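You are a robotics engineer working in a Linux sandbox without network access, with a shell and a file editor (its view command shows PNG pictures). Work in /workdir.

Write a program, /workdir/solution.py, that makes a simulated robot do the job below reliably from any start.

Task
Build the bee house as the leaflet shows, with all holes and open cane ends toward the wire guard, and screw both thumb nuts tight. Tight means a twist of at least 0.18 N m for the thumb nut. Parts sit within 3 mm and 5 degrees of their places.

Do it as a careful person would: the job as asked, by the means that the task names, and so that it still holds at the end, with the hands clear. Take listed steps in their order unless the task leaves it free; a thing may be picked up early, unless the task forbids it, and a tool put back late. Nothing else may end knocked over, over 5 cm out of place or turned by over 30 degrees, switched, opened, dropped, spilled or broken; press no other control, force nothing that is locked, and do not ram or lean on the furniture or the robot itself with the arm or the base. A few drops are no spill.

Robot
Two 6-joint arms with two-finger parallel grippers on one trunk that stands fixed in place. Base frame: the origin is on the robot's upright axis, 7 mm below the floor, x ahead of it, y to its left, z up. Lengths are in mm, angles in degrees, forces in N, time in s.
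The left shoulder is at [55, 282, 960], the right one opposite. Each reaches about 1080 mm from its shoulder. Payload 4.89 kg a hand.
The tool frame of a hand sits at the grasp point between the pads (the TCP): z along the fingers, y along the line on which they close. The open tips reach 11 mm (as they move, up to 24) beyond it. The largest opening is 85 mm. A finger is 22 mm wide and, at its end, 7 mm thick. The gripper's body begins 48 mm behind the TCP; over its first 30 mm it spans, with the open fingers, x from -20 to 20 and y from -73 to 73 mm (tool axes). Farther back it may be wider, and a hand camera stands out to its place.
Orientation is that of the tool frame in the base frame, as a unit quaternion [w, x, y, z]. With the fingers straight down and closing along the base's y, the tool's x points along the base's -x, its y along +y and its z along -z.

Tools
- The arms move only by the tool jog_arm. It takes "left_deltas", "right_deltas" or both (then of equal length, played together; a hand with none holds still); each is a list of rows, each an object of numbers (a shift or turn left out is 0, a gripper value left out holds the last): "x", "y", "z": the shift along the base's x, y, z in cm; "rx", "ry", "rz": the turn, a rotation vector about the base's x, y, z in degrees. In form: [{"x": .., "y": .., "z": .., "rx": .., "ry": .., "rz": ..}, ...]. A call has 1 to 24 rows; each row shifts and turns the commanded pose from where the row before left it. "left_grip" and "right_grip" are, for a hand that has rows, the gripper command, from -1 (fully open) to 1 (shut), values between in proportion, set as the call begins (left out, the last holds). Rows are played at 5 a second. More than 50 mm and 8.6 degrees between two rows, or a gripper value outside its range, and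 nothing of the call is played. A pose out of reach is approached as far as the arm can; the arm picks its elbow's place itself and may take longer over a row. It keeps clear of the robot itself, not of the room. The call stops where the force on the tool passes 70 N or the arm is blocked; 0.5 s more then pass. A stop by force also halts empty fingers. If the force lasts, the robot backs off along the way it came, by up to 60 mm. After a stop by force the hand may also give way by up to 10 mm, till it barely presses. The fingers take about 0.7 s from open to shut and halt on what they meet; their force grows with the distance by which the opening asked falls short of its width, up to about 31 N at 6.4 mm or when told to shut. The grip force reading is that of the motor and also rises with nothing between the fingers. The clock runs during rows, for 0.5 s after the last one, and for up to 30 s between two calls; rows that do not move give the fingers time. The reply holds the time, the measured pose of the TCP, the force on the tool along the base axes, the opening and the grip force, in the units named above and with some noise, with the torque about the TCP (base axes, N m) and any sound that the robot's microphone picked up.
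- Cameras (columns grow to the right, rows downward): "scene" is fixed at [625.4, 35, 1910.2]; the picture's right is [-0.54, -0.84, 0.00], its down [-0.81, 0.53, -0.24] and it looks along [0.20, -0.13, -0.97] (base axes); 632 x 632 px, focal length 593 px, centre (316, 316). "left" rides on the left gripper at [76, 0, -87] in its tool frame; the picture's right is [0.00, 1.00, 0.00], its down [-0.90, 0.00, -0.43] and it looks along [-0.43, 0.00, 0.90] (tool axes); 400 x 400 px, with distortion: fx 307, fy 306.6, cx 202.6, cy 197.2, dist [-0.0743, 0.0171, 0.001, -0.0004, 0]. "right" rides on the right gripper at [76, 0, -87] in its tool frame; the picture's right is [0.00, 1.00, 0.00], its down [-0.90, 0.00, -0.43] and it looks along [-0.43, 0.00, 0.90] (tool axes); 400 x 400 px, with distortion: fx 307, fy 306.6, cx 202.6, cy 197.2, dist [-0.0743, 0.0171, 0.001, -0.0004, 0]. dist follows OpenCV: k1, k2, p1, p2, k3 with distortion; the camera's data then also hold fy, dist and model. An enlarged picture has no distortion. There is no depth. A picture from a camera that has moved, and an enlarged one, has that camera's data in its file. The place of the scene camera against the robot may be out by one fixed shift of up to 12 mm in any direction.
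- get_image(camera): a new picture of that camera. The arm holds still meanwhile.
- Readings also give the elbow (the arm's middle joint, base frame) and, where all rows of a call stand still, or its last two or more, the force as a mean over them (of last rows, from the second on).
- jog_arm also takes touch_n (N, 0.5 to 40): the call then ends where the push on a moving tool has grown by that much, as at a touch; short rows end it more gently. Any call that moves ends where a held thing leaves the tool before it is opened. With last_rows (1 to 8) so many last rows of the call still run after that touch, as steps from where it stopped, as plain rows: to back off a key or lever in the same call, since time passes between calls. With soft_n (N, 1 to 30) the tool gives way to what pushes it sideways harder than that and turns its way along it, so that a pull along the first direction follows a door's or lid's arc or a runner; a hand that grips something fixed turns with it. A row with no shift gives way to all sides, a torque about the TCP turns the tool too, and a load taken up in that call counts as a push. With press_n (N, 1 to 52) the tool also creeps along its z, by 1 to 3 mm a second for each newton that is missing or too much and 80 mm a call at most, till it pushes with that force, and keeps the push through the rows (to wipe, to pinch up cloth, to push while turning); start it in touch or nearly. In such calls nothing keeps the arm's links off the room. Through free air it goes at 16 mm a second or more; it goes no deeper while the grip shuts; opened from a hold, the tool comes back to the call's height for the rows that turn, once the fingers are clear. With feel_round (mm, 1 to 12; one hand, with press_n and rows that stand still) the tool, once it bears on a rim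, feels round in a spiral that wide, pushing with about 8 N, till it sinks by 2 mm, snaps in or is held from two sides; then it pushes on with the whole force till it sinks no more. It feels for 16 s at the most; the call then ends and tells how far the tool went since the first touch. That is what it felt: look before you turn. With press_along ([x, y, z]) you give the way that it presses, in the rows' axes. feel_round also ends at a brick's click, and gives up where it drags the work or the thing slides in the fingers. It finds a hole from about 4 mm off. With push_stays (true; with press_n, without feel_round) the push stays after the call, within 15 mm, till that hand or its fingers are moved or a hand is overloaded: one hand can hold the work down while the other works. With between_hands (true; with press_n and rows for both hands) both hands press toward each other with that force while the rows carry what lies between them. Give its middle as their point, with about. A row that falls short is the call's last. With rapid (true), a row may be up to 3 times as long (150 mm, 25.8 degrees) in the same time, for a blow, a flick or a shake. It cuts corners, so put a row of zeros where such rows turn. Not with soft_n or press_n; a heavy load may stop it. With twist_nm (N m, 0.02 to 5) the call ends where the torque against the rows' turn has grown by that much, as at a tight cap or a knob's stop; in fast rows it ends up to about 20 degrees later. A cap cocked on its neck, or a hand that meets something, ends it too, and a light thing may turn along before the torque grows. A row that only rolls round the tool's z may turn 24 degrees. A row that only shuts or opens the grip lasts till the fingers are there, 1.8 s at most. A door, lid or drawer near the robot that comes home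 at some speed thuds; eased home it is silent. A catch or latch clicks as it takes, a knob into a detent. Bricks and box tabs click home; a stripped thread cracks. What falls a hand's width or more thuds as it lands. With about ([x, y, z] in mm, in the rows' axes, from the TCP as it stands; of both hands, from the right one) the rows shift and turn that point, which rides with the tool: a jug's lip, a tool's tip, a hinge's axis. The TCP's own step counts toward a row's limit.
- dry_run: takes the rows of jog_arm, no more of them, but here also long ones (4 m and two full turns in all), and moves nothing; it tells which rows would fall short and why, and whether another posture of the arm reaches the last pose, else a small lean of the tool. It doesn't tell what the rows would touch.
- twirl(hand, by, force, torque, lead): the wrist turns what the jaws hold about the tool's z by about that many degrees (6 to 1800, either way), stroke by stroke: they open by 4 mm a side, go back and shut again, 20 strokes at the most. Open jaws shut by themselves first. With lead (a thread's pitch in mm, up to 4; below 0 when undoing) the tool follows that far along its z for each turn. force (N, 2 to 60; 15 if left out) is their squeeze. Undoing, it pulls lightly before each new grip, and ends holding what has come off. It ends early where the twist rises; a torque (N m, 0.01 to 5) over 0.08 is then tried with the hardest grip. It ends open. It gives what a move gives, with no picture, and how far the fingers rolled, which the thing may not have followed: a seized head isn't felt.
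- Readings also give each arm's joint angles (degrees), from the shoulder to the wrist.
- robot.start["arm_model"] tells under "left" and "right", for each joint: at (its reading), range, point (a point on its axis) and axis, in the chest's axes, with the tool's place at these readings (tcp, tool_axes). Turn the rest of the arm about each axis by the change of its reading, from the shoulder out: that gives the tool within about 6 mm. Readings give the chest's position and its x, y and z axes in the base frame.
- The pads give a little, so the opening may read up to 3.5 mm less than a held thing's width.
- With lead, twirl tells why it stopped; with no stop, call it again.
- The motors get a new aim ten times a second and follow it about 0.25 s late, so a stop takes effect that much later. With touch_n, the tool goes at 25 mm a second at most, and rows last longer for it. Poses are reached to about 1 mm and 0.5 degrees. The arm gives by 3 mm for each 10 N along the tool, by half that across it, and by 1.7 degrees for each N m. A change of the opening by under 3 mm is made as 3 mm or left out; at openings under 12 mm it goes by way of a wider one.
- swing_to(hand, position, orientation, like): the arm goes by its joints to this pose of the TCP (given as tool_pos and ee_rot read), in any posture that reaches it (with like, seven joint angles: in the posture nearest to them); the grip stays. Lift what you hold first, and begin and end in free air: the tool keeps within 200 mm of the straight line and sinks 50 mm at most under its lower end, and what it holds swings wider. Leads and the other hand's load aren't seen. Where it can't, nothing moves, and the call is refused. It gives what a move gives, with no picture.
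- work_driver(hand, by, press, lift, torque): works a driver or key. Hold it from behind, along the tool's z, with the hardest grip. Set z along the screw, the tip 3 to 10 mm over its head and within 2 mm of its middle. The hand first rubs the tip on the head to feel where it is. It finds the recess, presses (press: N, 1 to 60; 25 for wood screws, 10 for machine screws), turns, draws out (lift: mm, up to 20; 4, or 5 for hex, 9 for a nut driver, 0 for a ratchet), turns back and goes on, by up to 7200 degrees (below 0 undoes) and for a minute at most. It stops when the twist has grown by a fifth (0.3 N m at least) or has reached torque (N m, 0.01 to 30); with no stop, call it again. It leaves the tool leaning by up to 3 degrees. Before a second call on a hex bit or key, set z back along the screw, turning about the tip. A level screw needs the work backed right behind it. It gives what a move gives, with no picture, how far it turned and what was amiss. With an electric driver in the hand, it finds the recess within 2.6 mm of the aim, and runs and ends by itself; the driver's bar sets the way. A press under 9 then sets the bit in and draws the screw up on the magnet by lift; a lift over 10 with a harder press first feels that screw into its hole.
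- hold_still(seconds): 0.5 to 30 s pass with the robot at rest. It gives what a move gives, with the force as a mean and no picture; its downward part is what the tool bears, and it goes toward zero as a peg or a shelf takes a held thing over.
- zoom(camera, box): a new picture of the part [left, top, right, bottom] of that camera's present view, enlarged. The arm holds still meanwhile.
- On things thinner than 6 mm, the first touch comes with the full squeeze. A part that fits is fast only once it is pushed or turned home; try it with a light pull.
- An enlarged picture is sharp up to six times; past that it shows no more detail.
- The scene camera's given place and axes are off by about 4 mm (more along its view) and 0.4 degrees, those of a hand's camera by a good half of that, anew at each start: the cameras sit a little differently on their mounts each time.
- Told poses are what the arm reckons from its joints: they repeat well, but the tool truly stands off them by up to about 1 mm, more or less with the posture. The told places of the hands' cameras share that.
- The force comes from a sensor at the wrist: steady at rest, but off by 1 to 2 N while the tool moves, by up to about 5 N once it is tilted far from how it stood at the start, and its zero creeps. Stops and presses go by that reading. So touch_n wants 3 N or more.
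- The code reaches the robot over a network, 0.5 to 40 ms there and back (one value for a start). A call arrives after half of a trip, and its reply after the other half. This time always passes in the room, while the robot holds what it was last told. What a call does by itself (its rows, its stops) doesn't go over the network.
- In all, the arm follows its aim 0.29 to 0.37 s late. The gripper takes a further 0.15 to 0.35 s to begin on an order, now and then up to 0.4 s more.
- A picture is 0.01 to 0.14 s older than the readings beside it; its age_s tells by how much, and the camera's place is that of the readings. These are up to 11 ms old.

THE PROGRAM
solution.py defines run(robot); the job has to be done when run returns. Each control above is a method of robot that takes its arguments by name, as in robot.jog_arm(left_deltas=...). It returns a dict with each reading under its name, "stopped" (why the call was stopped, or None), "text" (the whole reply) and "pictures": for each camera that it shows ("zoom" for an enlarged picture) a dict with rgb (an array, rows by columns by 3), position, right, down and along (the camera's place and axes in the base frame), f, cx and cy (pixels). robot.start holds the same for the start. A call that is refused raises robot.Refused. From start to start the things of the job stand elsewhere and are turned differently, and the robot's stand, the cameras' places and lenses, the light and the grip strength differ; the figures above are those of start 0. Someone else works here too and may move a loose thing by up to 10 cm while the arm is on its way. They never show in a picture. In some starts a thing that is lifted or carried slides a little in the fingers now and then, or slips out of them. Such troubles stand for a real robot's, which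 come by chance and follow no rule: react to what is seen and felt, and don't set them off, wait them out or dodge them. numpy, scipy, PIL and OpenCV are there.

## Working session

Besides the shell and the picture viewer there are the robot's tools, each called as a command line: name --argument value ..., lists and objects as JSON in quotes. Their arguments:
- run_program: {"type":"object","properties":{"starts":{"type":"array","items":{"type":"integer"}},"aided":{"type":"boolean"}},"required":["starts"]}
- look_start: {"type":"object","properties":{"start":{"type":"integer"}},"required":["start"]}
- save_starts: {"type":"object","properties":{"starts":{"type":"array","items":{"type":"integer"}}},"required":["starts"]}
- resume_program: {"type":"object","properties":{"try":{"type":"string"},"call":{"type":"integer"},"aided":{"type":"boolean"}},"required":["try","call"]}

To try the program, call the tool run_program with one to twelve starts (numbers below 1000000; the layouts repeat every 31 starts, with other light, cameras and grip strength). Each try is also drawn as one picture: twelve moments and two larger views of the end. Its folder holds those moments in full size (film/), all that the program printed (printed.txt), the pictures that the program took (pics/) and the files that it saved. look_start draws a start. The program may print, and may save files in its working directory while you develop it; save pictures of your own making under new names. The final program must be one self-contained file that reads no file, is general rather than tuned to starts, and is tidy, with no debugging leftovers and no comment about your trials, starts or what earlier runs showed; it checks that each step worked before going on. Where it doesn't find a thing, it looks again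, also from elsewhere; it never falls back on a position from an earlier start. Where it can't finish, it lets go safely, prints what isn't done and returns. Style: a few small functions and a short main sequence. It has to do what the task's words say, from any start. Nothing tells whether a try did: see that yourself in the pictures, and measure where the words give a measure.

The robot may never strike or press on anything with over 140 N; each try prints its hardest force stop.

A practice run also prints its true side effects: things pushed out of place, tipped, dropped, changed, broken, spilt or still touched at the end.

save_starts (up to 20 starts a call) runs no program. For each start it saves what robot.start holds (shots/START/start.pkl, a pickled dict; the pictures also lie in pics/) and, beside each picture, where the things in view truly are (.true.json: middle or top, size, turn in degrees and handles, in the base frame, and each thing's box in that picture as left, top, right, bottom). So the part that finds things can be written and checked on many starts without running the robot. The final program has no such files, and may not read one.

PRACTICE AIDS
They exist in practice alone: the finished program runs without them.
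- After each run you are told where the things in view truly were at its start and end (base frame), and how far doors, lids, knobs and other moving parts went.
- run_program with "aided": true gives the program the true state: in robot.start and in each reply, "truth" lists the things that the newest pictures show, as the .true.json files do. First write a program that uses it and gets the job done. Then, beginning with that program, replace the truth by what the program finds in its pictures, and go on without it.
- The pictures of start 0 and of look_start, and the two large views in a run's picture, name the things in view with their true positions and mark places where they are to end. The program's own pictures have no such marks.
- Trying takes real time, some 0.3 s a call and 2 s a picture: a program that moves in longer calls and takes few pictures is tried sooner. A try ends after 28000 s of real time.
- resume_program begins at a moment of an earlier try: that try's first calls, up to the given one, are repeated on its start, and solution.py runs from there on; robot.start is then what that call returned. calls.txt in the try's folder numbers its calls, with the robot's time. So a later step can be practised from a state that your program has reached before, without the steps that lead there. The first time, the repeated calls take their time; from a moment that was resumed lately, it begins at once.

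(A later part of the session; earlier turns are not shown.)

run_program --starts '[200,201,202,203,204,205,206,207,208,209,210,211]'

```text
start 200: the program ran to its end; ended at 1641 s after 737 calls; force stops 0; side effects: none; picture: runs/026_start200/film.png
truly, at the start (base frame, mm): bee house floor middle [883.0, -139.0, 835.0], turned 158.0 degrees; nest tray middle [812.0, 110.0, 768.0], turned -96.0 degrees; drilled block middle [726.0, -415.0, 763.0], turned -156.0 degrees; drilled block middle [952.0, -362.0, 763.0], turned 19.0 degrees; nest tray middle [960.0, 107.0, 761.0], turned -93.0 degrees; thick bamboo cane middle [684.0, -85.0, 761.0], turned -95.0 degrees; thick bamboo cane middle [678.0, -151.0, 761.0], turned -95.0 degrees; thick bamboo cane middle [672.0, -217.0, 761.0], turned 85.0 degrees; thick bamboo cane middle [666.0, -286.0, 761.0], turned -95.0 degrees; nest tray middle [666.0, 121.0, 759.0], turned -88.0 degrees; thin bamboo cane middle [687.0, -55.0, 759.0], turned -95.0 degrees; thin bamboo cane middle [681.0, -121.0, 759.0], turned 85.0 degrees; thin bamboo cane middle [675.0, -187.0, 759.0], turned -95.0 degrees; thin bamboo cane middle [669.0, -252.0, 759.0], turned -95.0 degrees; thin bamboo cane middle [663.0, -318.0, 759.0], turned -95.0 degrees; back panel middle [910.0, 301.0, 808.0], turned -7.0 degrees
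truly, at the end (base frame, mm): bee house floor middle [884.0, -140.0, 835.0], turned 158.0 degrees; nest tray middle [884.0, -141.0, 792.0], turned 158.0 degrees; nest tray middle [884.0, -140.0, 829.0], turned 158.0 degrees; nest tray middle [884.0, -140.0, 857.0], turned 158.0 degrees; back panel middle [863.0, -193.0, 814.0], turned -22.0 degrees; wire guard middle [905.0, -86.0, 814.0], turned -22.0 degrees; bee house roof middle [884.0, -139.0, 890.0], turned 158.0 degrees; thumb nut middle [800.0, -105.0, 919.0], turned 11.0 degrees; thumb nut middle [969.0, -174.0, 919.0], turned -100.0 degrees; cane board middle [675.0, -186.0, 752.0], turned -95.0 degrees
The bee house is built and both thumb nuts are tight.
real 2866 s, cpu 153 s, calls 737

start 201: the program ran to its end; ended at 1712 s after 785 calls; force stops 0; side effects: none; picture: runs/026_start201/film.png
truly, at the start (base frame, mm): bee house floor middle [919.0, 35.0, 830.0], turned -162.0 degrees; nest tray middle [806.0, 292.0, 763.0], turned -85.0 degrees; drilled block middle [805.0, -195.0, 758.0], turned 100.0 degrees; drilled block middle [763.0, -346.0, 758.0], turned 148.0 degrees; nest tray middle [951.0, 272.0, 756.0], turned -76.0 degrees; thick bamboo cane middle [704.0, 104.0, 756.0], turned -81.0 degrees; thick bamboo cane middle [714.0, 39.0, 756.0], turned -81.0 degrees; thick bamboo cane middle [724.0, -26.0, 756.0], turned 99.0 degrees; thick bamboo cane middle [735.0, -95.0, 756.0], turned -81.0 degrees; nest tray middle [671.0, 299.0, 754.0], turned -81.0 degrees; thin bamboo cane middle [699.0, 134.0, 754.0], turned -81.0 degrees; thin bamboo cane middle [709.0, 69.0, 754.0], turned 99.0 degrees; thin bamboo cane middle [719.0, 4.0, 754.0], turned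 -81.0 degrees; thin bamboo cane middle [730.0, -62.0, 754.0], turned -81.0 degrees; thin bamboo cane middle [740.0, -127.0, 754.0], turned -81.0 degrees; back panel middle [830.0, 533.0, 802.0], turned -14.0 degrees
truly, at the end (base frame, mm): bee house floor middle [898.0, 38.0, 830.0], turned -162.0 degrees; nest tray middle [898.0, 39.0, 787.0], turned -162.0 degrees; nest tray middle [899.0, 39.0, 824.0], turned -162.0 degrees; thick bamboo cane middle [948.0, 54.0, 826.0], turned -162.0 degrees; thick bamboo cane middle [916.0, 44.0, 826.0], turned -162.0 degrees; nest tray middle [899.0, 38.0, 852.0], turned -162.0 degrees; thin bamboo cane middle [954.0, 57.0, 854.0], turned -162.0 degrees; thin bamboo cane middle [844.0, 20.0, 854.0], turned -162.0 degrees; thin bamboo cane middle [927.0, 47.0, 854.0], turned -162.0 degrees; back panel middle [916.0, -17.0, 808.0], turned 18.0 degrees; wire guard middle [880.0, 93.0, 808.0], turned 18.0 degrees; bee house roof middle [898.0, 39.0, 885.0], turned -162.0 degrees; thumb nut middle [812.0, 9.0, 914.0], turned -175.0 degrees; thumb nut middle [984.0, 67.0, 917.0], turned -167.0 degrees
The bee house is built and both thumb nuts are tight.
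real 2874 s, cpu 146 s, calls 785

start 202: the program ran to its end; ended at 1737 s after 774 calls; force stops 0; side effects: none; picture: runs/026_start202/film.png
truly, at the start (base frame, mm): bee house floor middle [922.0, -174.0, 825.0], turned 78.0 degrees; nest tray middle [871.0, 112.0, 758.0], turned -104.0 degrees; drilled block middle [726.0, -634.0, 753.0], turned -46.0 degrees; drilled block middle [610.0, -528.0, 753.0], turned 85.0 degrees; nest tray middle [1004.0, 77.0, 751.0], turned -96.0 degrees; thick bamboo cane middle [694.0, -32.0, 751.0], turned -94.0 degrees; thick bamboo cane middle [690.0, -98.0, 751.0], turned -94.0 degrees; thick bamboo cane middle [686.0, -164.0, 751.0], turned 86.0 degrees; thick bamboo cane middle [682.0, -233.0, 751.0], turned -94.0 degrees; nest tray middle [749.0, 179.0, 748.0], turned -108.0 degrees; thin bamboo cane middle [696.0, -2.0, 748.0], turned -94.0 degrees; thin bamboo cane middle [692.0, -68.0, 748.0], turned 86.0 degrees; thin bamboo cane middle [688.0, -134.0, 748.0], turned -94.0 degrees; thin bamboo cane middle [684.0, -200.0, 748.0], turned -94.0 degrees; thin bamboo cane middle [680.0, -265.0, 748.0], turned -94.0 degrees; back panel middle [997.0, 324.0, 797.0], turned -36.0 degrees
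truly, at the end (base frame, mm): bee house floor middle [878.0, -174.0, 825.0], turned 101.0 degrees; nest tray middle [877.0, -174.0, 782.0], turned -79.0 degrees; nest tray middle [877.0, -174.0, 819.0], turned -79.0 degrees; nest tray middle [877.0, -173.0, 846.0], turned -79.0 degrees; back panel middle [934.0, -162.0, 803.0], turned -79.0 degrees; wire guard middle [820.0, -185.0, 803.0], turned -79.0 degrees; bee house roof middle [877.0, -173.0, 880.0], turned -79.0 degrees; thumb nut middle [860.0, -85.0, 908.0], turned -35.0 degrees; thumb nut middle [895.0, -263.0, 908.0], turned 110.0 degrees
The bee house is built and both thumb nuts are tight.
real 3108 s, cpu 153 s, calls 774

start 203: the program ran to its end; ended at 1806 s after 809 calls; force stops 0; side effects: none; picture: runs/026_start203/film.png
truly, at the start (base frame, mm): bee house floor middle [930.0, 142.0, 827.0], turned -7.0 degrees; nest tray middle [828.0, 350.0, 760.0], turned -81.0 degrees; drilled block middle [790.0, -172.0, 755.0], turned 105.0 degrees; drilled block middle [787.0, -258.0, 755.0], turned 103.0 degrees; nest tray middle [959.0, 372.0, 753.0], turned -89.0 degrees; thick bamboo cane middle [716.0, 148.0, 753.0], turned -84.0 degrees; thick bamboo cane middle [723.0, 82.0, 753.0], turned -84.0 degrees; thick bamboo cane middle [730.0, 17.0, 753.0], turned 96.0 degrees; thick bamboo cane middle [737.0, -53.0, 753.0], turned -84.0 degrees; nest tray middle [668.0, 339.0, 751.0], turned 98.0 degrees; thin bamboo cane middle [713.0, 178.0, 751.0], turned -84.0 degrees; thin bamboo cane middle [719.0, 112.0, 751.0], turned 96.0 degrees; thin bamboo cane middle [726.0, 47.0, 751.0], turned -84.0 degrees; thin bamboo cane middle [733.0, -19.0, 751.0], turned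 -84.0 degrees; thin bamboo cane middle [740.0, -85.0, 751.0], turned -84.0 degrees; back panel middle [770.0, 580.0, 799.0], turned -21.0 degrees
truly, at the end (base frame, mm): bee house floor middle [899.0, 163.0, 827.0], turned 5.0 degrees; nest tray middle [899.0, 162.0, 784.0], turned 5.0 degrees; nest tray middle [898.0, 163.0, 821.0], turned 5.0 degrees; thick bamboo cane middle [950.0, 168.0, 823.0], turned 5.0 degrees; nest tray middle [899.0, 163.0, 849.0], turned 5.0 degrees; thin bamboo cane middle [898.0, 163.0, 851.0], turned 5.0 degrees; thin bamboo cane middle [842.0, 159.0, 851.0], turned 5.0 degrees; back panel middle [894.0, 220.0, 805.0], turned 5.0 degrees; wire guard middle [903.0, 105.0, 805.0], turned 5.0 degrees; bee house roof middle [900.0, 163.0, 882.0], turned -175.0 degrees; thumb nut middle [989.0, 170.0, 911.0], turned 161.0 degrees; thumb nut middle [808.0, 155.0, 911.0], turned -69.0 degrees; panel stand middle [763.0, 559.0, 748.0], turned -111.0 degrees
The bee house is built and both thumb nuts are tight.
real 3183 s, cpu 157 s, calls 809

start 204: the program ran to its end; ended at 4766 s after 1147 calls; force stops 0; side effects: bee guard on the floor; picture: runs/026_start204/film.png
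truly, at the start (base frame, mm): bee house floor middle [838.0, -304.0, 833.0], turned -177.0 degrees; nest tray middle [808.0, 18.0, 766.0], turned -96.0 degrees; drilled block middle [559.0, -428.0, 761.0], turned 67.0 degrees; drilled block middle [596.0, -562.0, 761.0], turned -10.0 degrees; nest tray middle [946.0, -38.0, 759.0], turned -103.0 degrees; thick bamboo cane middle [661.0, -137.0, 759.0], turned -101.0 degrees; thick bamboo cane middle [648.0, -202.0, 759.0], turned -101.0 degrees; thick bamboo cane middle [635.0, -267.0, 759.0], turned 79.0 degrees; thick bamboo cane middle [621.0, -335.0, 759.0], turned -101.0 degrees; nest tray middle [680.0, 92.0, 756.0], turned -102.0 degrees; thin bamboo cane middle [667.0, -108.0, 756.0], turned -101.0 degrees; thin bamboo cane middle [654.0, -172.0, 756.0], turned 79.0 degrees; thin bamboo cane middle [641.0, -237.0, 756.0], turned -101.0 degrees; thin bamboo cane middle [628.0, -302.0, 756.0], turned -101.0 degrees; thin bamboo cane middle [615.0, -366.0, 756.0], turned -101.0 degrees; back panel middle [986.0, 194.0, 805.0], turned -16.0 degrees
truly, at the end (base frame, mm): bee house floor middle [836.0, -302.0, 833.0], turned -178.0 degrees; nest tray middle [836.0, -301.0, 790.0], turned -178.0 degrees; drilled block middle [872.0, -300.0, 793.0], turned -178.0 degrees; nest tray middle [836.0, -302.0, 831.0], turned -178.0 degrees; nest tray middle [835.0, -302.0, 858.0], turned -178.0 degrees; thin bamboo cane middle [806.0, -302.0, 860.0], turned -177.0 degrees; thin bamboo cane middle [776.0, -304.0, 860.0], turned -178.0 degrees; thin bamboo cane middle [836.0, -300.0, 860.0], turned -178.0 degrees; thin bamboo cane middle [864.0, -300.0, 860.0], turned -177.0 degrees; thin bamboo cane middle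 [893.0, -298.0, 860.0], turned -177.0 degrees; back panel middle [986.0, 194.0, 805.0], turned -16.0 degrees; wire guard middle [524.0, 299.0, 12.0], turned 94.0 degrees; bee house roof middle [781.0, -604.0, 765.0], turned -97.0 degrees; thumb nut middle [478.0, -672.0, 751.0], turned 38.0 degrees; thumb nut middle [594.0, -672.0, 751.0], turned -82.0 degrees; cane board middle [641.0, -238.0, 749.0], turned -101.0 degrees
At the yellow tray: the yellow tray has shifted too far in the fingers.
At the wire guard: the floor is not where it was.
At the wire guard: something slipped out of the right hand.
At the wire guard: the wire guard can't be found.
At the wire guard: the wire guard can't be found.
At the wire guard: there is no way to bring the wire guard within reach.
At the wire guard: the wire guard can't be found.
Stopping, as every attempt at the wire guard failed. Not done: install wire guard, install back panel, install roof, install thumb nut, install thumb nut, tighten thumb nut, tighten thumb nut, tighten thumb nut
real 5610 s, cpu 2095 s, calls 1147

start 205: the program ran to its end; ended at 1613 s after 725 calls; force stops 0; side effects: none; picture: runs/026_start205/film.png
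truly, at the start (base frame, mm): bee house floor middle [840.0, -240.0, 836.0], turned -109.0 degrees; nest tray middle [832.0, 26.0, 769.0], turned -98.0 degrees; drilled block middle [672.0, -434.0, 764.0], turned -81.0 degrees; drilled block middle [689.0, -585.0, 764.0], turned 11.0 degrees; nest tray middle [964.0, 13.0, 762.0], turned -93.0 degrees; thick bamboo cane middle [684.0, -111.0, 762.0], turned -96.0 degrees; thick bamboo cane middle [677.0, -177.0, 762.0], turned -96.0 degrees; thick bamboo cane middle [670.0, -242.0, 762.0], turned 84.0 degrees; thick bamboo cane middle [662.0, -311.0, 762.0], turned -96.0 degrees; nest tray middle [708.0, 106.0, 760.0], turned -100.0 degrees; thin bamboo cane middle [687.0, -81.0, 760.0], turned -96.0 degrees; thin bamboo cane middle [680.0, -147.0, 760.0], turned 84.0 degrees; thin bamboo cane middle [673.0, -212.0, 760.0], turned -96.0 degrees; thin bamboo cane middle [666.0, -278.0, 760.0], turned -96.0 degrees; thin bamboo cane middle [659.0, -344.0, 760.0], turned -96.0 degrees; back panel middle [923.0, 271.0, 809.0], turned 11.0 degrees
truly, at the end (base frame, mm): bee house floor middle [840.0, -239.0, 836.0], turned -108.0 degrees; nest tray middle [840.0, -239.0, 793.0], turned -108.0 degrees; nest tray middle [840.0, -240.0, 830.0], turned -108.0 degrees; thick bamboo cane middle [834.0, -256.0, 832.0], turned -108.0 degrees; thick bamboo cane middle [845.0, -222.0, 832.0], turned -108.0 degrees; nest tray middle [840.0, -240.0, 858.0], turned -108.0 degrees; thin bamboo cane middle [830.0, -266.0, 860.0], turned -108.0 degrees; thin bamboo cane middle [822.0, -295.0, 860.0], turned -108.0 degrees; back panel middle [895.0, -258.0, 815.0], turned 72.0 degrees; wire guard middle [785.0, -220.0, 815.0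], turned 72.0 degrees; bee house roof middle [840.0, -239.0, 891.0], turned -109.0 degrees; thumb nut middle [811.0, -326.0, 920.0], turned -125.0 degrees; thumb nut middle [869.0, -153.0, 920.0], turned -44.0 degrees; cane board middle [673.0, -212.0, 753.0], turned -96.0 degrees
The bee house is built and both thumb nuts are tight.
real 2825 s, cpu 137 s, calls 725

start 206: the program ran to its end; ended at 1746 s after 749 calls; force stops 0; side effects: none; picture: runs/026_start206/film.png
truly, at the start (base frame, mm): bee house floor middle [904.0, -141.0, 830.0], turned 50.0 degrees; nest tray middle [821.0, 163.0, 763.0], turned -91.0 degrees; drilled block middle [715.0, -399.0, 758.0], turned -114.0 degrees; drilled block middle [791.0, -631.0, 758.0], turned 100.0 degrees; nest tray middle [1004.0, 158.0, 756.0], turned -99.0 degrees; thick bamboo cane middle [699.0, -12.0, 756.0], turned -92.0 degrees; thick bamboo cane middle [697.0, -78.0, 756.0], turned -92.0 degrees; thick bamboo cane middle [695.0, -144.0, 756.0], turned 88.0 degrees; thick bamboo cane middle [693.0, -214.0, 756.0], turned -92.0 degrees; nest tray middle [697.0, 188.0, 754.0], turned -87.0 degrees; thin bamboo cane middle [700.0, 18.0, 754.0], turned -92.0 degrees; thin bamboo cane middle [698.0, -48.0, 754.0], turned 88.0 degrees; thin bamboo cane middle [696.0, -114.0, 754.0], turned -92.0 degrees; thin bamboo cane middle [694.0, -180.0, 754.0], turned -92.0 degrees; thin bamboo cane middle [692.0, -246.0, 754.0], turned -92.0 degrees; back panel middle [898.0, 391.0, 802.0], turned 28.0 degrees
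truly, at the end (base frame, mm): bee house floor middle [904.0, -141.0, 830.0], turned 49.0 degrees; nest tray middle [903.0, -141.0, 787.0], turned -131.0 degrees; nest tray middle [904.0, -142.0, 824.0], turned -131.0 degrees; thick bamboo cane middle [893.0, -155.0, 826.0], turned -131.0 degrees; nest tray middle [904.0, -142.0, 851.0], turned -131.0 degrees; thin bamboo cane middle [885.0, -164.0, 854.0], turned -131.0 degrees; thin bamboo cane middle [867.0, -187.0, 854.0], turned -131.0 degrees; back panel middle [948.0, -178.0, 808.0], turned 49.0 degrees; wire guard middle [860.0, -103.0, 808.0], turned 49.0 degrees; bee house roof middle [903.0, -142.0, 885.0], turned 49.0 degrees; thumb nut middle [963.0, -72.0, 913.0], turned -44.0 degrees; thumb nut middle [844.0, -210.0, 913.0], turned 87.0 degrees
The bee house is built and both thumb nuts are tight.
real 3250 s, cpu 161 s, calls 749

start 207: the program ran to its end; ended at 1779 s after 781 calls; force stops 0; side effects: none; picture: runs/026_start207/film.png
truly, at the start (base frame, mm): bee house floor middle [878.0, 65.0, 825.0], turned -17.0 degrees; nest tray middle [759.0, 285.0, 759.0], turned -82.0 degrees; drilled block middle [710.0, -249.0, 754.0], turned -21.0 degrees; drilled block middle [810.0, -414.0, 754.0], turned 101.0 degrees; nest tray middle [914.0, 323.0, 752.0], turned -88.0 degrees; thick bamboo cane middle [641.0, 105.0, 752.0], turned -85.0 degrees; thick bamboo cane middle [648.0, 39.0, 752.0], turned -85.0 degrees; thick bamboo cane middle [654.0, -27.0, 752.0], turned 95.0 degrees; thick bamboo cane middle [660.0, -96.0, 752.0], turned -85.0 degrees; nest tray middle [621.0, 279.0, 749.0], turned -78.0 degrees; thin bamboo cane middle [639.0, 135.0, 749.0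], turned -85.0 degrees; thin bamboo cane middle [645.0, 69.0, 749.0], turned 95.0 degrees; thin bamboo cane middle [651.0, 3.0, 749.0], turned -85.0 degrees; thin bamboo cane middle [657.0, -62.0, 749.0], turned -85.0 degrees; thin bamboo cane middle [663.0, -128.0, 749.0], turned -85.0 degrees; back panel middle [695.0, 524.0, 798.0], turned -21.0 degrees
truly, at the end (base frame, mm): bee house floor middle [877.0, 64.0, 825.0], turned -17.0 degrees; nest tray middle [877.0, 64.0, 783.0], turned -17.0 degrees; nest tray middle [877.0, 63.0, 820.0], turned -17.0 degrees; nest tray middle [877.0, 63.0, 847.0], turned -17.0 degrees; back panel middle [894.0, 120.0, 804.0], turned -17.0 degrees; wire guard middle [860.0, 9.0, 804.0], turned -17.0 degrees; bee house roof middle [878.0, 64.0, 881.0], turned 163.0 degrees; thumb nut middle [964.0, 38.0, 909.0], turned -80.0 degrees; thumb nut middle [790.0, 91.0, 909.0], turned -84.0 degrees; panel stand middle [688.0, 504.0, 747.0], turned -111.0 degrees
The bee house is built and both thumb nuts are tight.
real 3171 s, cpu 148 s, calls 781

start 208: the program ran to its end; ended at 1660 s after 732 calls; force stops 0; side effects: none; picture: runs/026_start208/film.png
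truly, at the start (base frame, mm): bee house floor middle [896.0, -125.0, 827.0], turned -94.0 degrees; nest tray middle [816.0, 141.0, 760.0], turned -88.0 degrees; drilled block middle [722.0, -345.0, 755.0], turned 117.0 degrees; drilled block middle [722.0, -503.0, 755.0], turned -69.0 degrees; nest tray middle [945.0, 147.0, 753.0], turned -93.0 degrees; thick bamboo cane middle [710.0, -32.0, 753.0], turned -88.0 degrees; thick bamboo cane middle [712.0, -98.0, 753.0], turned -88.0 degrees; thick bamboo cane middle [714.0, -164.0, 753.0], turned 92.0 degrees; thick bamboo cane middle [716.0, -233.0, 753.0], turned -88.0 degrees; nest tray middle [690.0, 149.0, 751.0], turned -88.0 degrees; thin bamboo cane middle [709.0, -2.0, 751.0], turned -88.0 degrees; thin bamboo cane middle [711.0, -68.0, 751.0], turned 92.0 degrees; thin bamboo cane middle [713.0, -134.0, 751.0], turned -88.0 degrees; thin bamboo cane middle [715.0, -200.0, 751.0], turned -88.0 degrees; thin bamboo cane middle [717.0, -266.0, 751.0], turned -88.0 degrees; back panel middle [813.0, 343.0, 799.0], turned 5.0 degrees
truly, at the end (base frame, mm): bee house floor middle [895.0, -125.0, 827.0], turned -94.0 degrees; nest tray middle [895.0, -125.0, 784.0], turned -94.0 degrees; nest tray middle [895.0, -126.0, 821.0], turned -94.0 degrees; thick bamboo cane middle [894.0, -144.0, 823.0], turned -94.0 degrees; thick bamboo cane middle [895.0, -109.0, 823.0], turned -94.0 degrees; nest tray middle [895.0, -126.0, 849.0], turned -94.0 degrees; thin bamboo cane middle [893.0, -155.0, 851.0], turned -94.0 degrees; thin bamboo cane middle [890.0, -184.0, 851.0], turned -94.0 degrees; back panel middle [953.0, -130.0, 805.0], turned 85.0 degrees; wire guard middle [838.0, -120.0, 805.0], turned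 -95.0 degrees; bee house roof middle [895.0, -125.0, 882.0], turned 85.0 degrees; thumb nut middle [902.0, -34.0, 911.0], turned 14.0 degrees; thumb nut middle [888.0, -216.0, 911.0], turned -62.0 degrees
The bee house is built and both thumb nuts are tight.
real 3102 s, cpu 128 s, calls 732

start 209: the program ran to its end; ended at 2378 s after 991 calls; force stops 0; side effects: none; picture: runs/026_start209/film.png
truly, at the start (base frame, mm): bee house floor middle [903.0, -406.0, 835.0], turned -92.0 degrees; nest tray middle [885.0, -82.0, 769.0], turned -100.0 degrees; drilled block middle [661.0, -792.0, 764.0], turned 165.0 degrees; drilled block middle [681.0, -579.0, 764.0], turned 170.0 degrees; nest tray middle [1016.0, -117.0, 762.0], turned -101.0 degrees; thick bamboo cane middle [748.0, -246.0, 761.0], turned -111.0 degrees; thick bamboo cane middle [723.0, -307.0, 761.0], turned -111.0 degrees; thick bamboo cane middle [699.0, -369.0, 761.0], turned 69.0 degrees; thick bamboo cane middle [674.0, -433.0, 761.0], turned -111.0 degrees; nest tray middle [754.0, -40.0, 759.0], turned -93.0 degrees; thin bamboo cane middle [759.0, -218.0, 759.0], turned -111.0 degrees; thin bamboo cane middle [735.0, -279.0, 759.0], turned 69.0 degrees; thin bamboo cane middle [710.0, -341.0, 759.0], turned -111.0 degrees; thin bamboo cane middle [686.0, -402.0, 759.0], turned -111.0 degrees; thin bamboo cane middle [662.0, -463.0, 759.0], turned -111.0 degrees; back panel middle [998.0, 132.0, 808.0], turned -41.0 degrees
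truly, at the end (base frame, mm): bee house floor middle [925.0, -335.0, 835.0], turned -52.0 degrees; nest tray middle [925.0, -335.0, 793.0], turned -51.0 degrees; nest tray middle [925.0, -334.0, 830.0], turned -52.0 degrees; thick bamboo cane middle [959.0, -375.0, 832.0], turned -52.0 degrees; nest tray middle [926.0, -335.0, 857.0], turned -52.0 degrees; thin bamboo cane middle [908.0, -311.0, 859.0], turned 128.0 degrees; back panel middle [976.0, -295.0, 814.0], turned -52.0 degrees; wire guard middle [881.0, -371.0, 814.0], turned -52.0 degrees; bee house roof middle [926.0, -335.0, 891.0], turned 128.0 degrees; thumb nut middle [982.0, -406.0, 919.0], turned -58.0 degrees; thumb nut middle [869.0, -263.0, 919.0], turned -13.0 degrees; cane board middle [732.0, -346.0, 752.0], turned -95.0 degrees
At the thumb nut: something slipped out of the right hand.
At the thumb nut: the thumb nut is not where it was.
At the thumb nut: something slipped out of the right hand.
At the thumb nut: something slipped out of the right hand.
At the thumb nut: something slipped out of the right hand.
At the thumb nut: the fingers missed the thumb nut.
At the thumb nut: the floor is not where it was.
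At the thumb nut: something slipped out of the right hand.
At the thumb nut: something slipped out of the right hand.
Stopping, as every attempt at the thumb nut failed. Not done: tighten thumb nut
real 3594 s, cpu 343 s, calls 991

start 210: the program ran to its end; ended at 2103 s after 883 calls; force stops 0; side effects: none; picture: runs/026_start210/film.png
truly, at the start (base frame, mm): bee house floor middle [894.0, -333.0, 821.0], turned 174.0 degrees; nest tray middle [823.0, -105.0, 755.0], turned -91.0 degrees; drilled block middle [743.0, -542.0, 750.0], turned -95.0 degrees; drilled block middle [667.0, -650.0, 750.0], turned 98.0 degrees; nest tray middle [963.0, -116.0, 748.0], turned -91.0 degrees; thick bamboo cane middle [666.0, -217.0, 748.0], turned -94.0 degrees; thick bamboo cane middle [661.0, -283.0, 748.0], turned -94.0 degrees; thick bamboo cane middle [656.0, -349.0, 748.0], turned 86.0 degrees; thick bamboo cane middle [651.0, -418.0, 748.0], turned -94.0 degrees; nest tray middle [699.0, -23.0, 745.0], turned -94.0 degrees; thin bamboo cane middle [668.0, -187.0, 745.0], turned -94.0 degrees; thin bamboo cane middle [663.0, -253.0, 745.0], turned 86.0 degrees; thin bamboo cane middle [658.0, -318.0, 745.0], turned -94.0 degrees; thin bamboo cane middle [653.0, -384.0, 745.0], turned -94.0 degrees; thin bamboo cane middle [649.0, -450.0, 745.0], turned -94.0 degrees; back panel middle [814.0, 198.0, 794.0], turned -33.0 degrees
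truly, at the end (base frame, mm): bee house floor middle [892.0, -332.0, 821.0], turned 173.0 degrees; nest tray middle [892.0, -332.0, 779.0], turned -7.0 degrees; nest tray middle [892.0, -332.0, 816.0], turned -7.0 degrees; nest tray middle [892.0, -332.0, 843.0], turned -7.0 degrees; back panel middle [899.0, -274.0, 800.0], turned -7.0 degrees; wire guard middle [886.0, -389.0, 800.0], turned -7.0 degrees; bee house roof middle [893.0, -331.0, 877.0], turned 173.0 degrees; thumb nut middle [983.0, -342.0, 905.0], turned 100.0 degrees; thumb nut middle [802.0, -321.0, 905.0], turned -11.0 degrees; cane board middle [658.0, -319.0, 738.0], turned -94.0 degrees
At the thin cane: something slipped out of the right hand.
At the thin cane: something slipped out of the right hand.
At the roof: something slipped out of the right hand.
At the thumb nut: something slipped out of the right hand.
The bee house is built and both thumb nuts are tight.
real 3559 s, cpu 243 s, calls 883

start 211: the program ran to its end; ended at 1900 s after 788 calls; force stops 0; side effects: none; picture: runs/026_start211/film.png
truly, at the start (base frame, mm): bee house floor middle [909.0, -277.0, 828.0], turned 32.0 degrees; nest tray middle [839.0, -10.0, 762.0], turned -92.0 degrees; drilled block middle [784.0, -447.0, 757.0], turned 89.0 degrees; drilled block middle [667.0, -502.0, 757.0], turned -94.0 degrees; nest tray middle [985.0, -32.0, 755.0], turned -93.0 degrees; thick bamboo cane middle [668.0, -186.0, 754.0], turned -96.0 degrees; thick bamboo cane middle [660.0, -251.0, 754.0], turned -96.0 degrees; thick bamboo cane middle [653.0, -317.0, 754.0], turned 84.0 degrees; thick bamboo cane middle [645.0, -386.0, 754.0], turned -96.0 degrees; nest tray middle [704.0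, -12.0, 752.0], turned -96.0 degrees; thin bamboo cane middle [671.0, -156.0, 752.0], turned -96.0 degrees; thin bamboo cane middle [664.0, -221.0, 752.0], turned 84.0 degrees; thin bamboo cane middle [656.0, -287.0, 752.0], turned -96.0 degrees; thin bamboo cane middle [649.0, -352.0, 752.0], turned -96.0 degrees; thin bamboo cane middle [642.0, -418.0, 752.0], turned -96.0 degrees; back panel middle [908.0, 223.0, 801.0], turned -42.0 degrees
truly, at the end (base frame, mm): bee house floor middle [909.0, -278.0, 828.0], turned 32.0 degrees; nest tray middle [909.0, -278.0, 786.0], turned -148.0 degrees; nest tray middle [909.0, -279.0, 823.0], turned -148.0 degrees; thick bamboo cane middle [894.0, -288.0, 825.0], turned -148.0 degrees; nest tray middle [909.0, -279.0, 850.0], turned -148.0 degrees; thin bamboo cane middle [885.0, -295.0, 852.0], turned -148.0 degrees; back panel middle [940.0, -327.0, 807.0], turned 32.0 degrees; wire guard middle [878.0, -230.0, 807.0], turned 32.0 degrees; bee house roof middle [909.0, -279.0, 883.0], turned 32.0 degrees; thumb nut middle [832.0, -327.0, 912.0], turned -44.0 degrees; thumb nut middle [986.0, -230.0, 912.0], turned 50.0 degrees; cane board middle [656.0, -287.0, 745.0], turned -96.0 degrees
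At the drilled block: something slipped out of the right hand.
At the thin cane: something slipped out of the right hand.
The bee house is built and both thumb nuts are tight.
real 3119 s, cpu 175 s, calls 788
```

```bash
cd /workdir; grep -n "turning" runs/026_start201/out.txt; sed -n '/turning/,$p' runs/026_start201/out.txt | cut -c1-130
```

```text
370:[578 1248s] turning left 2.8481296688403415 [  5.37  -5.37  29.31  42.09 -17.43 129.54]
384:[602 1306s] turning left 0.45874180520425334 [  0.    -0.    27.41   0.     0.   135.  ]
458:[742 1613s] turning left 3.5078800102089103 [  6.57  -3.79  29.31  46.66 -12.5  143.59]
[578 1248s] turning left 2.8481296688403415 [  5.37  -5.37  29.31  42.09 -17.43 129.54]
[583 1265s] confirm thumb nut 0.7 [-0.34  1.21 -0.21 -0.    0.    0.04]
[585 1269s] settled 1 [ 0.27  0.05 -0.02 -0.09 -0.15  0.29]
[586 1271s] lowered 24 left -0.3 [1.5 0.  0.2] [ 0.01  0.14 -0.11]
[588 1275s] gripped 27.1 [ 2.3 -1.1  1.2] [-0.08  0.27 -0.14]
[589 1279s] stopped -29 -0.08
[591 1282s] stroke -36 0.01 [5.9 1.5 0.7] [983.84  65.13 913.27]
[593 1287s] gripped 28.1 [ 2.  -1.5  1.7] [-0.06  0.26 -0.09]
[594 1290s] stopped -36 0.01
[596 1292s] stroke -36 0.06 [1.7 1.7 0.2] [984.14  65.2  913.07]
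[598 1297s] gripped 27.6 [2.4 0.2 1.2] [-0.11  0.31 -0.14]
[599 1301s] stopped -35 -0.07
[601 1303s] stroke -36 0.03 [0.2 0.3 0.2] [984.22  65.29 912.87]
[602 1306s] seated? thumb nut [-0.    0.08  0.   -0.    0.    0.  ]
[602 1306s] turning left 0.45874180520425334 [  0.    -0.    27.41   0.     0.   135.  ]
[604 1311s] confirm thumb nut 0.78 [-1.52  0.14 -0.05  0.   -0.   -0.07]
[605 1313s] settled 0 [-0.02  0.11 -0.23  0.   -0.   -0.33]
[606 1315s] lowered 24 left -0.3 [ 0.  -0.1 -0.4] [ 0.01 -0.03 -0.01]
[608 1319s] gripped 27.6 [-0.1 -2.   0. ] [ 0.01 -0.09 -0.02]
[610 1323s] stroke -36 0.03 [1.4 2.8 0.1] [811.08   7.92 912.96]
[612 1328s] gripped 28.1 [-0.1 -0.1  0. ] [-0.02 -0.04 -0.04]
[614 1332s] stroke -36 0.03 [ 0.   0.  -0.2] [811.15   8.06 912.76]
[616 1337s] gripped 27.1 [ 0.7 -0.5 -0.2] [-0.1   0.03 -0.02]
[618 1341s] stroke -36 0.03 [0.1 0.  0. ] [811.15   8.06 912.56]
[620 1346s] gripped 28.1 [-0.2 -0.9  0.2] [ 0.01 -0.08 -0.02]
[622 1350s] stroke -36 0.02 [0.2 0.1 0. ] [811.15   8.06 912.36]
[624 1355s] gripped 27.6 [ 0.3 -0.1  0.7] [-0.07  0.02 -0.02]
[626 1359s] stroke -36 0.01 [0.1 0.1 0. ] [811.16   8.06 912.16]
[628 1364s] gripped 27.6 [-0.2 -0.5  0.2] [ 0.05 -0.06 -0.03]
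[630 1368s] stroke -36 0.02 [ 0.2 -0.2 -0.1] [811.17   8.07 911.96]
[632 1373s] gripped 28.1 [ 0.3 -0.3  0.1] [ 0.01  0.01 -0.02]
[634 1377s] stroke -36 0.03 [0.  0.2 0.2] [811.18   8.06 911.76]
[636 1382s] gripped 27.1 [0.4 0.3 0. ] [-0.05  0.03 -0.02]
[638 1386s] stroke -36 0.03 [ 0.1  0.  -0.2] [811.18   8.07 911.56]
[640 1391s] gripped 28.1 [1.  0.5 0.5] [-0.05  0.1  -0.02]
[642 1395s] stroke -36 0.03 [-0.1 -0.1  0.1] [811.18   8.07 911.36]
[644 1400s] gripped 27.6 [-0.3  0.3  0.1] [-0.06 -0.06 -0.01]
[646 1404s] stroke -36 0.03 [-0.4  0.1  0. ] [811.18   8.06 911.16]
[648 1409s] gripped 27.6 [ 0.  -0.4 -0.3] [-0.01 -0.06 -0.04]
[650 1413s] stroke -36 0.03 [0.  0.4 0.2] [811.16   8.07 910.96]
[652 1418s] gripped 28.1 [ 0.1  0.  -0.3] [-0.01 -0.02 -0.02]
[654 1422s] stroke -36 0.04 [ 1.8  2.6 -0.4] [811.16   8.09 910.76]
[656 1427s] gripped 27.1 [-0.1  0.1 -0.1] [-0.05 -0.07 -0.01]
[658 1432s] stroke -36 0.04 [-1.7  3.8  0.1] [811.25   8.22 910.56]
[660 1436s] gripped 28.1 [ 0.3 -1.6 -0.1] [ 0.06 -0.03 -0.02]
[662 1441s] stroke -36 0.03 [0.2 0.  0. ] [811.16   8.41 910.36]
[664 1445s] gripped 27.6 [-0.3  0.  -0.2] [-0.02 -0.06 -0.02]
[666 1449s] stroke -36 0.02 [0.  0.2 0.1] [811.17   8.41 910.16]
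[668 1454s] gripped 27.6 [-0.1  0.8  0. ] [ 0.03 -0.02 -0.02]
[670 1458s] stroke -36 0.02 [-0.2  0.   0.1] [811.17   8.42 909.96]
[672 1463s] gripped 28.1 [0.7 0.1 0.2] [-0.06  0.03 -0.02]
[674 1468s] stroke -36 0.03 [-0.1  0.1  0. ] [811.16   8.42 909.76]
[676 1472s] gripped 27.1 [ 0.1 -1.3 -0.4] [ 0.05 -0.04 -0.03]
[678 1477s] stroke -36 0.01 [-0.4  0.5  0.2] [811.16   8.42 909.56]
[680 1481s] gripped 28.1 [-0.1  1.5  0.1] [-0.02  0.01 -0.02]
[682 1486s] stroke -36 0.01 [-0.4  0.3  0. ] [811.14   8.45 909.36]
[684 1491s] gripped 27.6 [ 0.5  0.1 -0.3] [-0.03  0.03 -0.02]
[686 1495s] stroke -36 0.02 [ 0.1 -0.1  0.1] [811.12   8.46 909.16]
[688 1500s] gripped 27.6 [0.  0.  0.9] [-0.12 -0.05 -0.03]
[690 1504s] stroke -36 0.0 [-0.2 -0.2 -0.1] [811.12   8.46 908.96]
[692 1509s] gripped 28.1 [ 0.   0.3 -0.5] [-0.04 -0.03 -0.03]
[694 1513s] stroke -36 0.02 [ 0.1 -0.2 -0.6] [811.11   8.45 908.76]
[696 1518s] gripped 27.1 [-0.4  2.   0.1] [ 0.   -0.01 -0.03]
[698 1522s] stroke -36 0.01 [-0.3  0.   0.1] [811.12   8.44 908.56]
[700 1527s] gripped 28.1 [0.3 1.3 0.4] [ 0.01 -0.02 -0.02]
[702 1532s] stroke -36 0.02 [-0.9  0.1 -0.5] [811.1    8.44 908.36]
[704 1536s] gripped 27.6 [0.1 1.4 0. ] [ 0.   -0.01 -0.02]
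[706 1541s] stroke -36 0.03 [0.2 0.3 0. ] [811.06   8.44 908.16]
[708 1546s] gripped 27.6 [0.  0.1 0.3] [ 0.05  0.   -0.03]
[710 1550s] stroke -36 -0.0 [0.1 0.2 0. ] [811.07   8.46 907.96]
[712 1555s] gripped 28.1 [ 0.3 -0.3  0. ] [-0.04  0.01  0.  ]
[714 1559s] stroke -36 0.01 [ 0.3 -0.1 -0.2] [811.07   8.47 907.76]
[716 1564s] gripped 27.1 [-0.3 -0.1 -0.2] [-0.01 -0.1  -0.04]
[718 1568s] stroke -36 0.01 [ 0.   0.1 -0.1] [811.09   8.46 907.56]
[720 1573s] gripped 28.1 [ 0.6 -0.1  0.9] [ 0.04  0.04 -0.03]
[722 1577s] stroke -36 0.01 [ 0.  -0.3  0. ] [811.09   8.47 907.36]
[724 1582s] gripped 27.6 [0.1 2.  0.4] [-0.02 -0.02 -0.01]
[726 1586s] stroke -36 0.14 [ 1.7 -0.6  0. ] [811.09   8.45 907.16]
[728 1591s] gripped 27.6 [-0.2  0.3 -0.4] [-0.1  -0.13 -0.02]
[729 1593s] stopped 11 -0.25
[731 1596s] stroke -5 0.36 [0.  0.4 0.1] [811.17   8.42 906.96]
[733 1599s] gripped 27.6 [-0.7  0.8  1.1] [-0.03 -0.1  -0.02]
[734 1600s] stopped 27 -0.36
[736 1603s] stroke 11 0.58 [ 0.3 -0.5  0.3] [811.17   8.44 906.85]
[738 1606s] gripped 27.6 [0.4 0.1 0.4] [ 0.11 -0.12 -0.06]
[739 1607s] stopped 36 -0.29
[741 1610s] stroke 20 0.1 [ 0.2 -0.1  0.3] [811.19   8.42 906.78]
[742 1613s] seated? thumb nut [ 0.99 -1.15  0.   -0.04 -0.09  0.  ]
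[742 1613s] turning left 3.5078800102089103 [  6.57  -3.79  29.31  46.66 -12.5  143.59]
[744 1617s] confirm thumb nut 0.69 [-1.68  0.1  -0.18  0.    0.   -0.14]
[746 1620s] settled 1 [ 0.63 -0.12 -0.31  0.18  0.2  -0.23]
[747 1623s] lowered 24 left -0.5 [1.6 0.7 0.7] [-0.05  0.18 -0.15]
[749 1626s] gripped 27.6 [ 2.8 -0.5  1.1] [-0.08  0.3  -0.07]
[750 1630s] stopped -35 -0.03
[752 1632s] stroke -36 0.09 [2.4 1.8 0.1] [982.56  65.4  912.49]
[754 1636s] gripped 27.1 [ 2.3 -0.7  2. ] [-0.09  0.27 -0.08]
[756 1642s] stroke -36 0.01 [3.2 3.2 0.5] [982.68  65.49 912.29]
[758 1646s] gripped 28.1 [ 2.6 -0.8  1.9] [-0.13  0.2  -0.1 ]
[760 1652s] stroke -36 0.01 [4.  2.2 2.6] [982.84  65.65 912.09]
[762 1656s] gripped 27.1 [ 2.6 -0.6  2. ] [-0.11  0.28 -0.06]
[763 1660s] stopped -36 -0.01
[765 1662s] stroke -36 0.03 [0.5 0.3 0. ] [983.04  65.76 911.89]
[767 1666s] gripped 27.6 [1.9 0.  1.7] [-0.17  0.25 -0.13]
[769 1672s] stroke -36 0.02 [ 3.5  2.9 -0.1] [983.06  65.77 911.69]
[771 1676s] gripped 27.6 [ 2.6 -0.2  1. ] [-0.12  0.28 -0.09]
[773 1680s] stroke -36 -0.01 [ 1.7  1.5 -0.2] [983.24  65.92 911.49]
[775 1685s] gripped 27.1 [ 2.6 -0.2  1.9] [-0.12  0.28 -0.1 ]
[777 1690s] stroke -36 0.03 [3.2 2.6 0.2] [983.32  65.99 911.28]
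[779 1695s] gripped 28.1 [2.4 0.  1. ] [-0.09  0.27 -0.08]
[780 1699s] stopped -36 -0.03
[782 1701s] stroke -36 -0.01 [2.2 1.8 0.1] [983.48  66.12 911.08]
```

```bash
cd /workdir; sed -n '/turning/,$p' runs/026_start209/out.txt | grep -v "settled\|either" | cut -c1-140 | head -130
```

```text
[558 1281s] turning right 0.25997897523324415 [-0.   -0.   27.41  0.    0.   90.  ]
[560 1286s] confirm thumb nut 0.46 [-0.75  0.64 -0.01  0.   -0.   -0.13]
[565 1294s] lowered 24 left 0.1 [0.  0.2 0.3] [-0.02 -0.05  0.01]
[567 1298s] gripped 28.0 [-0.8  1.   0.4] [0.04 0.04 0.02]
[569 1302s] stroke -36 0.02 [0.5 3.8 0.5] [ 865.92 -317.84  917.43]
[571 1306s] gripped 27.2 [-0.2  1.1 -0.4] [0.05 0.09 0.01]
[573 1311s] stroke -36 0.02 [0.7 4.3 0. ] [ 865.95 -317.65  917.23]
[575 1316s] gripped 28.0 [-0.3  0.2 -0.1] [0.04 0.   0.02]
[577 1320s] stroke -36 0.04 [-2.4  1.7  0.8] [ 865.98 -317.43  917.03]
[579 1324s] gripped 27.6 [ 0.8 -0.1  0.2] [-0.04  0.04  0.01]
[581 1329s] stroke -36 0.04 [-2.   1.4 -0.1] [ 865.86 -317.35  916.83]
[583 1333s] gripped 27.6 [0.5 0.2 0.1] [-0.08 -0.01  0.01]
[585 1338s] stroke -36 -0.03 [-1.8  1.3 -0.4] [ 865.76 -317.28  916.63]
[587 1342s] gripped 28.0 [ 1.1 -0.1  0. ] [-0.07 -0.04  0.  ]
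[589 1346s] stroke -36 0.02 [-1.9  1.9  0.2] [ 865.67 -317.21  916.43]
[591 1351s] gripped 27.2 [ 0.5 -0.3  0.1] [-0.08 -0.02  0.01]
[593 1355s] stroke -36 0.04 [-1.9  1.7  0.4] [ 865.58 -317.12  916.23]
[595 1360s] gripped 28.0 [ 1.3 -1.2  0.6] [-0.06 -0.06  0.01]
[597 1364s] stroke -36 0.02 [ 2.6  2.  -0.2] [ 865.48 -317.03  916.03]
[599 1369s] gripped 27.6 [ 1.8 -1.4  0.2] [-0.06 -0.06  0.01]
[601 1373s] stroke -36 0.02 [-1.7  1.3  0.1] [ 865.61 -316.93  915.83]
[603 1378s] gripped 27.6 [0.4 0.  0.4] [-0.02  0.01  0.  ]
[605 1382s] stroke -36 0.04 [-0.4  0.   0.4] [ 865.53 -316.87  915.63]
[607 1386s] gripped 28.0 [ 0.9 -0.6  0.2] [-0.08 -0.06  0.02]
[609 1391s] stroke -36 0.06 [-0.8  1.8  0.4] [ 865.51 -316.87  915.43]
[611 1395s] gripped 27.2 [-0.1  0.2 -0.4] [-0.06 -0.05  0.03]
[613 1400s] stroke -36 0.02 [0. 0. 0.] [ 865.47 -316.78  915.23]
[615 1404s] gripped 27.6 [ 0.4 -0.2 -0.2] [-0.01 -0.01  0.  ]
[617 1410s] stroke -36 -0.0 [-0.3  0.9 -1.3] [ 865.47 -316.78  915.03]
[619 1415s] gripped 27.6 [-0.1 -0.5  0. ] [ 0.02 -0.1   0.01]
[621 1419s] stroke -36 0.03 [-1.   1.9  0.3] [ 865.45 -316.73  914.83]
[623 1424s] gripped 27.2 [ 0.   0.4 -0.2] [-0.04  0.01  0.  ]
[625 1428s] stroke -36 0.02 [0.2 0.  0.2] [ 865.4  -316.64  914.63]
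[627 1432s] gripped 28.0 [ 0.1 -0.3 -0.1] [-0.05 -0.06  0.03]
[629 1436s] stroke -36 0.03 [0.2 0.1 0.2] [ 865.41 -316.64  914.43]
[631 1441s] gripped 27.2 [ 0.1 -0.7  0.2] [ 0.01 -0.07  0.03]
[633 1446s] stroke -36 0.01 [ 0.2  0.4 -0.1] [ 865.42 -316.63  914.23]
[635 1450s] gripped 27.6 [ 1.  -1.1 -0.1] [-0.02 -0.07  0.01]
[637 1454s] stroke -36 0.03 [-0.1  0.2  0.4] [ 865.43 -316.61  914.03]
[639 1459s] gripped 27.6 [ 0.  -0.4 -0.4] [ 0.   -0.08  0.01]
[641 1463s] stroke -36 0.01 [-0.1  0.2 -0.1] [ 865.43 -316.6   913.83]
[643 1468s] gripped 27.2 [ 0.4  0.3 -0.1] [-0.08 -0.03  0.  ]
[645 1472s] stroke -36 -0.0 [-0.2  0.2  0.2] [ 865.42 -316.59  913.63]
[647 1477s] gripped 28.0 [ 0.  -0.2  0.2] [-0.07 -0.1   0.  ]
[649 1481s] stroke -36 0.01 [ 0.1 -0.1  0.2] [ 865.41 -316.58  913.43]
[651 1485s] gripped 27.2 [-0.2  0.8 -0.1] [-0.05  0.03  0.02]
[653 1490s] stroke -36 0.02 [-0.1  0.2 -0.3] [ 865.42 -316.59  913.23]
[655 1494s] gripped 27.6 [-0.5  0.3  0. ] [-0.09 -0.14  0.02]
[657 1499s] stroke -36 0.0 [0. 0. 0.] [ 865.41 -316.58  913.03]
[659 1503s] gripped 27.6 [-0.5  1.1  0.1] [-0.04 -0.02  0.01]
[661 1507s] stroke -36 0.03 [-2.   1.5  0.4] [ 865.41 -316.58  912.83]
[663 1512s] gripped 27.2 [-0.6  0.6 -0.1] [-0.03 -0.06 -0.02]
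[665 1516s] stroke -36 0.0 [0.  0.2 0.2] [ 865.31 -316.5   912.63]
[667 1521s] gripped 28.0 [-0.1  0.7  0. ] [-0.09 -0.03  0.02]
[669 1525s] stroke -36 0.01 [ 0.   0.  -0.4] [ 865.31 -316.49  912.43]
[671 1530s] gripped 27.2 [0.1 0.4 0. ] [-0.05  0.02  0.04]
[673 1534s] stroke -36 0.01 [0.  0.4 0.1] [ 865.31 -316.49  912.23]
[675 1539s] gripped 27.6 [ 0.9 -0.3 -0.3] [-0.13 -0.02  0.01]
[677 1543s] stroke -36 0.02 [ 0.4 -0.2  0. ] [ 865.31 -316.47  912.03]
[679 1548s] gripped 27.6 [-0.2  0.3 -0.2] [-0.03 -0.04  0.01]
[681 1552s] stroke -36 0.01 [-0.3  0.3 -0.2] [ 865.33 -316.48  911.83]
[683 1557s] gripped 27.2 [ 0.6 -0.5  0.1] [-0.07 -0.05 -0.01]
[685 1561s] stroke -36 0.14 [-0.2 -0.3 -0.2] [ 865.32 -316.47  911.63]
[687 1566s] gripped 28.0 [-0.1 -0.3  0.5] [-0.07 -0.04  0.02]
[688 1568s] stopped 10 -0.2
[690 1570s] stroke -6 0.44 [ 1.1 -2.   0.3] [ 865.31 -316.48  911.43]
[692 1574s] gripped 27.6 [ 1.8 -1.5 -0.4] [-0.09 -0.09 -0.03]
[693 1575s] stopped 28 -0.23
[695 1577s] stroke 12 0.19 [ 0.3 -1.2  0.2] [ 865.36 -316.58  911.32]
[697 1580s] gripped 27.6 [ 1.1 -1.  -0.2] [0.14 0.1  0.01]
[698 1581s] stopped 27 -0.15
[700 1584s] stroke 11 0.19 [ 0.   0.5 -0.1] [ 865.38 -316.64  911.25]
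[701 1587s] seated? thumb nut [-1.46 -0.94  0.    0.   -0.    0.  ]
[701 1587s] turning right 0.343338643936202 [-0.   -0.   27.41  0.    0.   60.  ]
[703 1591s] confirm thumb nut 0.82 [-0.29  1.26 -0.02 -0.   -0.    0.16]
[705 1595s] lowered 24 left 0.7 [-0.1 -0.2  0. ] [ 0.03 -0.05  0.02]
[707 1599s] gripped 27.6 [-0.1  0.  -0.4] [-0.05 -0.04  0.02]
[709 1604s] stroke -36 0.02 [0. 0. 0.] [ 896.94 -495.84  917.57]
[711 1608s] gripped 27.6 [ 0.5 -0.8  0.1] [-0.06  0.02 -0.02]
[713 1612s] stroke -36 0.02 [-0.4 -0.3  0. ] [ 896.94 -495.84  917.37]
[715 1617s] gripped 28.0 [ 0.2 -0.1 -0.2] [-0.04 -0.01  0.01]
[717 1621s] stroke -36 0.03 [-0.3 -0.5  0.2] [ 896.92 -495.86  917.17]
[719 1626s] gripped 27.2 [ 1.  -1.1 -0.5] [-0.06  0.05  0.  ]
[721 1630s] stroke -36 0.03 [ 0.1 -0.2 -0.2] [ 896.9  -495.88  916.97]
[723 1634s] gripped 28.0 [ 0.1  0.4 -0.5] [-0.02  0.    0.01]
[725 1639s] stroke -36 0.03 [-0.3  0.1 -0.1] [ 896.91 -495.89  916.77]
[727 1644s] gripped 27.6 [-0.1  1.4 -0.3] [-0.04  0.01 -0.01]
[729 1648s] stroke -36 0.01 [0.4 0.3 0.1] [ 896.89 -495.89  916.57]
[731 1652s] gripped 27.6 [ 0.2 -0.6 -0.4] [-0.04 -0.02  0.  ]
[733 1658s] stroke -36 0.0 [-0.7  0.  -2. ] [ 896.91 -495.87  916.37]
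[735 1663s] gripped 28.0 [ 0.3 -0.4  0.4] [0.   0.01 0.  ]
[737 1667s] stroke -36 0.03 [-0.3 -0.2  0.1] [ 896.88 -495.87  916.17]
[739 1672s] gripped 27.2 [0.3 0.6 0. ] [-0.05  0.04  0.01]
[741 1676s] stroke -36 0.01 [ 0.1 -0.3  0.2] [ 896.86 -495.88  915.97]
[743 1680s] gripped 28.0 [ 0.4 -0.2 -0.2] [-0.03  0.01  0.01]
[745 1685s] stroke -36 -0.0 [ 0.2  0.1 -0.3] [ 896.87 -495.9   915.77]
[747 1689s] gripped 27.6 [ 0.5 -0.8 -0.7] [-0.07  0.02  0.01]
[749 1693s] stroke -36 0.01 [-2.6  1.4 -0.1] [ 896.88 -495.89  915.57]
[751 1698s] gripped 27.6 [ 0.5 -0.9 -0.1] [0.04 0.05 0.  ]
[753 1702s] stroke -36 0.02 [ 0.4  0.1 -0.3] [ 896.75 -495.82  915.37]
[755 1707s] gripped 28.0 [ 0.7 -1.6  0.4] [-0.08 -0.01  0.01]
[757 1711s] stroke -36 0.02 [0.  0.  0.1] [ 896.77 -495.82  915.17]
[759 1716s] gripped 27.2 [-0.3 -0.2 -0.3] [ 0.03 -0.03  0.04]
[761 1722s] stroke -36 0.03 [-0.5  0.9 -2. ] [ 896.77 -495.82  914.97]
[763 1726s] gripped 27.6 [-0.2 -0.2 -0.2] [-0.03 -0.07  0.  ]
[765 1730s] stroke -36 0.02 [-0.1  0.   0.1] [ 896.74 -495.77  914.77]
[767 1735s] gripped 27.6 [ 0.4 -0.2  0.1] [-0.04  0.03  0.02]
[769 1740s] stroke -36 0.02 [-0.4 -0.4  0.1] [ 896.74 -495.77  914.57]
[771 1744s] gripped 27.2 [ 0.3 -0.6  0.1] [-0.04 -0.02 -0.01]
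[773 1748s] stroke -36 0.01 [ 0.   0.2 -0.1] [ 896.72 -495.79  914.37]
[775 1753s] gripped 28.0 [ 0.1 -0.3  0.1] [-0.08 -0.03  0.01]
[777 1757s] stroke -36 -0.01 [ 0.2  0.1 -0.2] [ 896.72 -495.78  914.17]
[779 1762s] gripped 27.2 [-0.5  0.5 -0.4] [-0.1  -0.08  0.05]
[781 1766s] stroke -36 0.01 [0.1 0.  0.1] [ 896.73 -495.78  913.97]
[783 1771s] gripped 27.6 [-0.4  0.8 -0.6] [-0.06 -0.02  0.  ]
[785 1775s] stroke -36 -0.01 [ 0.1  0.  -0.3] [ 896.73 -495.78  913.77]
[787 1779s] gripped 27.6 [ 0.3 -0.1 -0.4] [-0.03  0.03  0.01]
[789 1784s] stroke -36 0.03 [0.1 0.  0. ] [ 896.74 -495.78  913.57]
[791 1788s] gripped 27.2 [ 0.   0.7 -0.7] [0.02 0.03 0.03]
[793 1792s] stroke -36 0.02 [ 0.1 -0.4  0.3] [ 896.74 -495.78  913.37]
[795 1797s] gripped 28.0 [ 0.  -0.4 -0.4] [-0.06 -0.06  0.02]
[797 1802s] stroke -36 0.03 [-0.1  0.1 -0.1] [ 896.75 -495.8   913.17]
[799 1806s] gripped 27.2 [-0.2  0.6 -0.7] [ 0.02 -0.08  0.03]
[801 1810s] stroke -36 0.03 [-0.3 -0.3 -0.2] [ 896.74 -495.79  912.97]
[803 1815s] gripped 27.6 [-0.1 -0.2 -0.6] [-0.07 -0.07  0.01]
[805 1819s] stroke -36 0.01 [0.3 0.1 0. ] [ 896.73 -495.81  912.77]
[807 1824s] gripped 27.6 [-0.4  0.6 -0.4] [ 0.06 -0.05  0.  ]
[809 1828s] stroke -36 0.01 [ 0.5  0.3 -0.3] [ 896.74 -495.8   912.57]
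[811 1833s] gripped 27.2 [-0.1  0.7 -0.4] [-0.1  -0.04  0.  ]
[813 1838s] stroke -36 0.02 [-3.5  1.8 -0.1] [ 896.77 -495.79  912.37]
```

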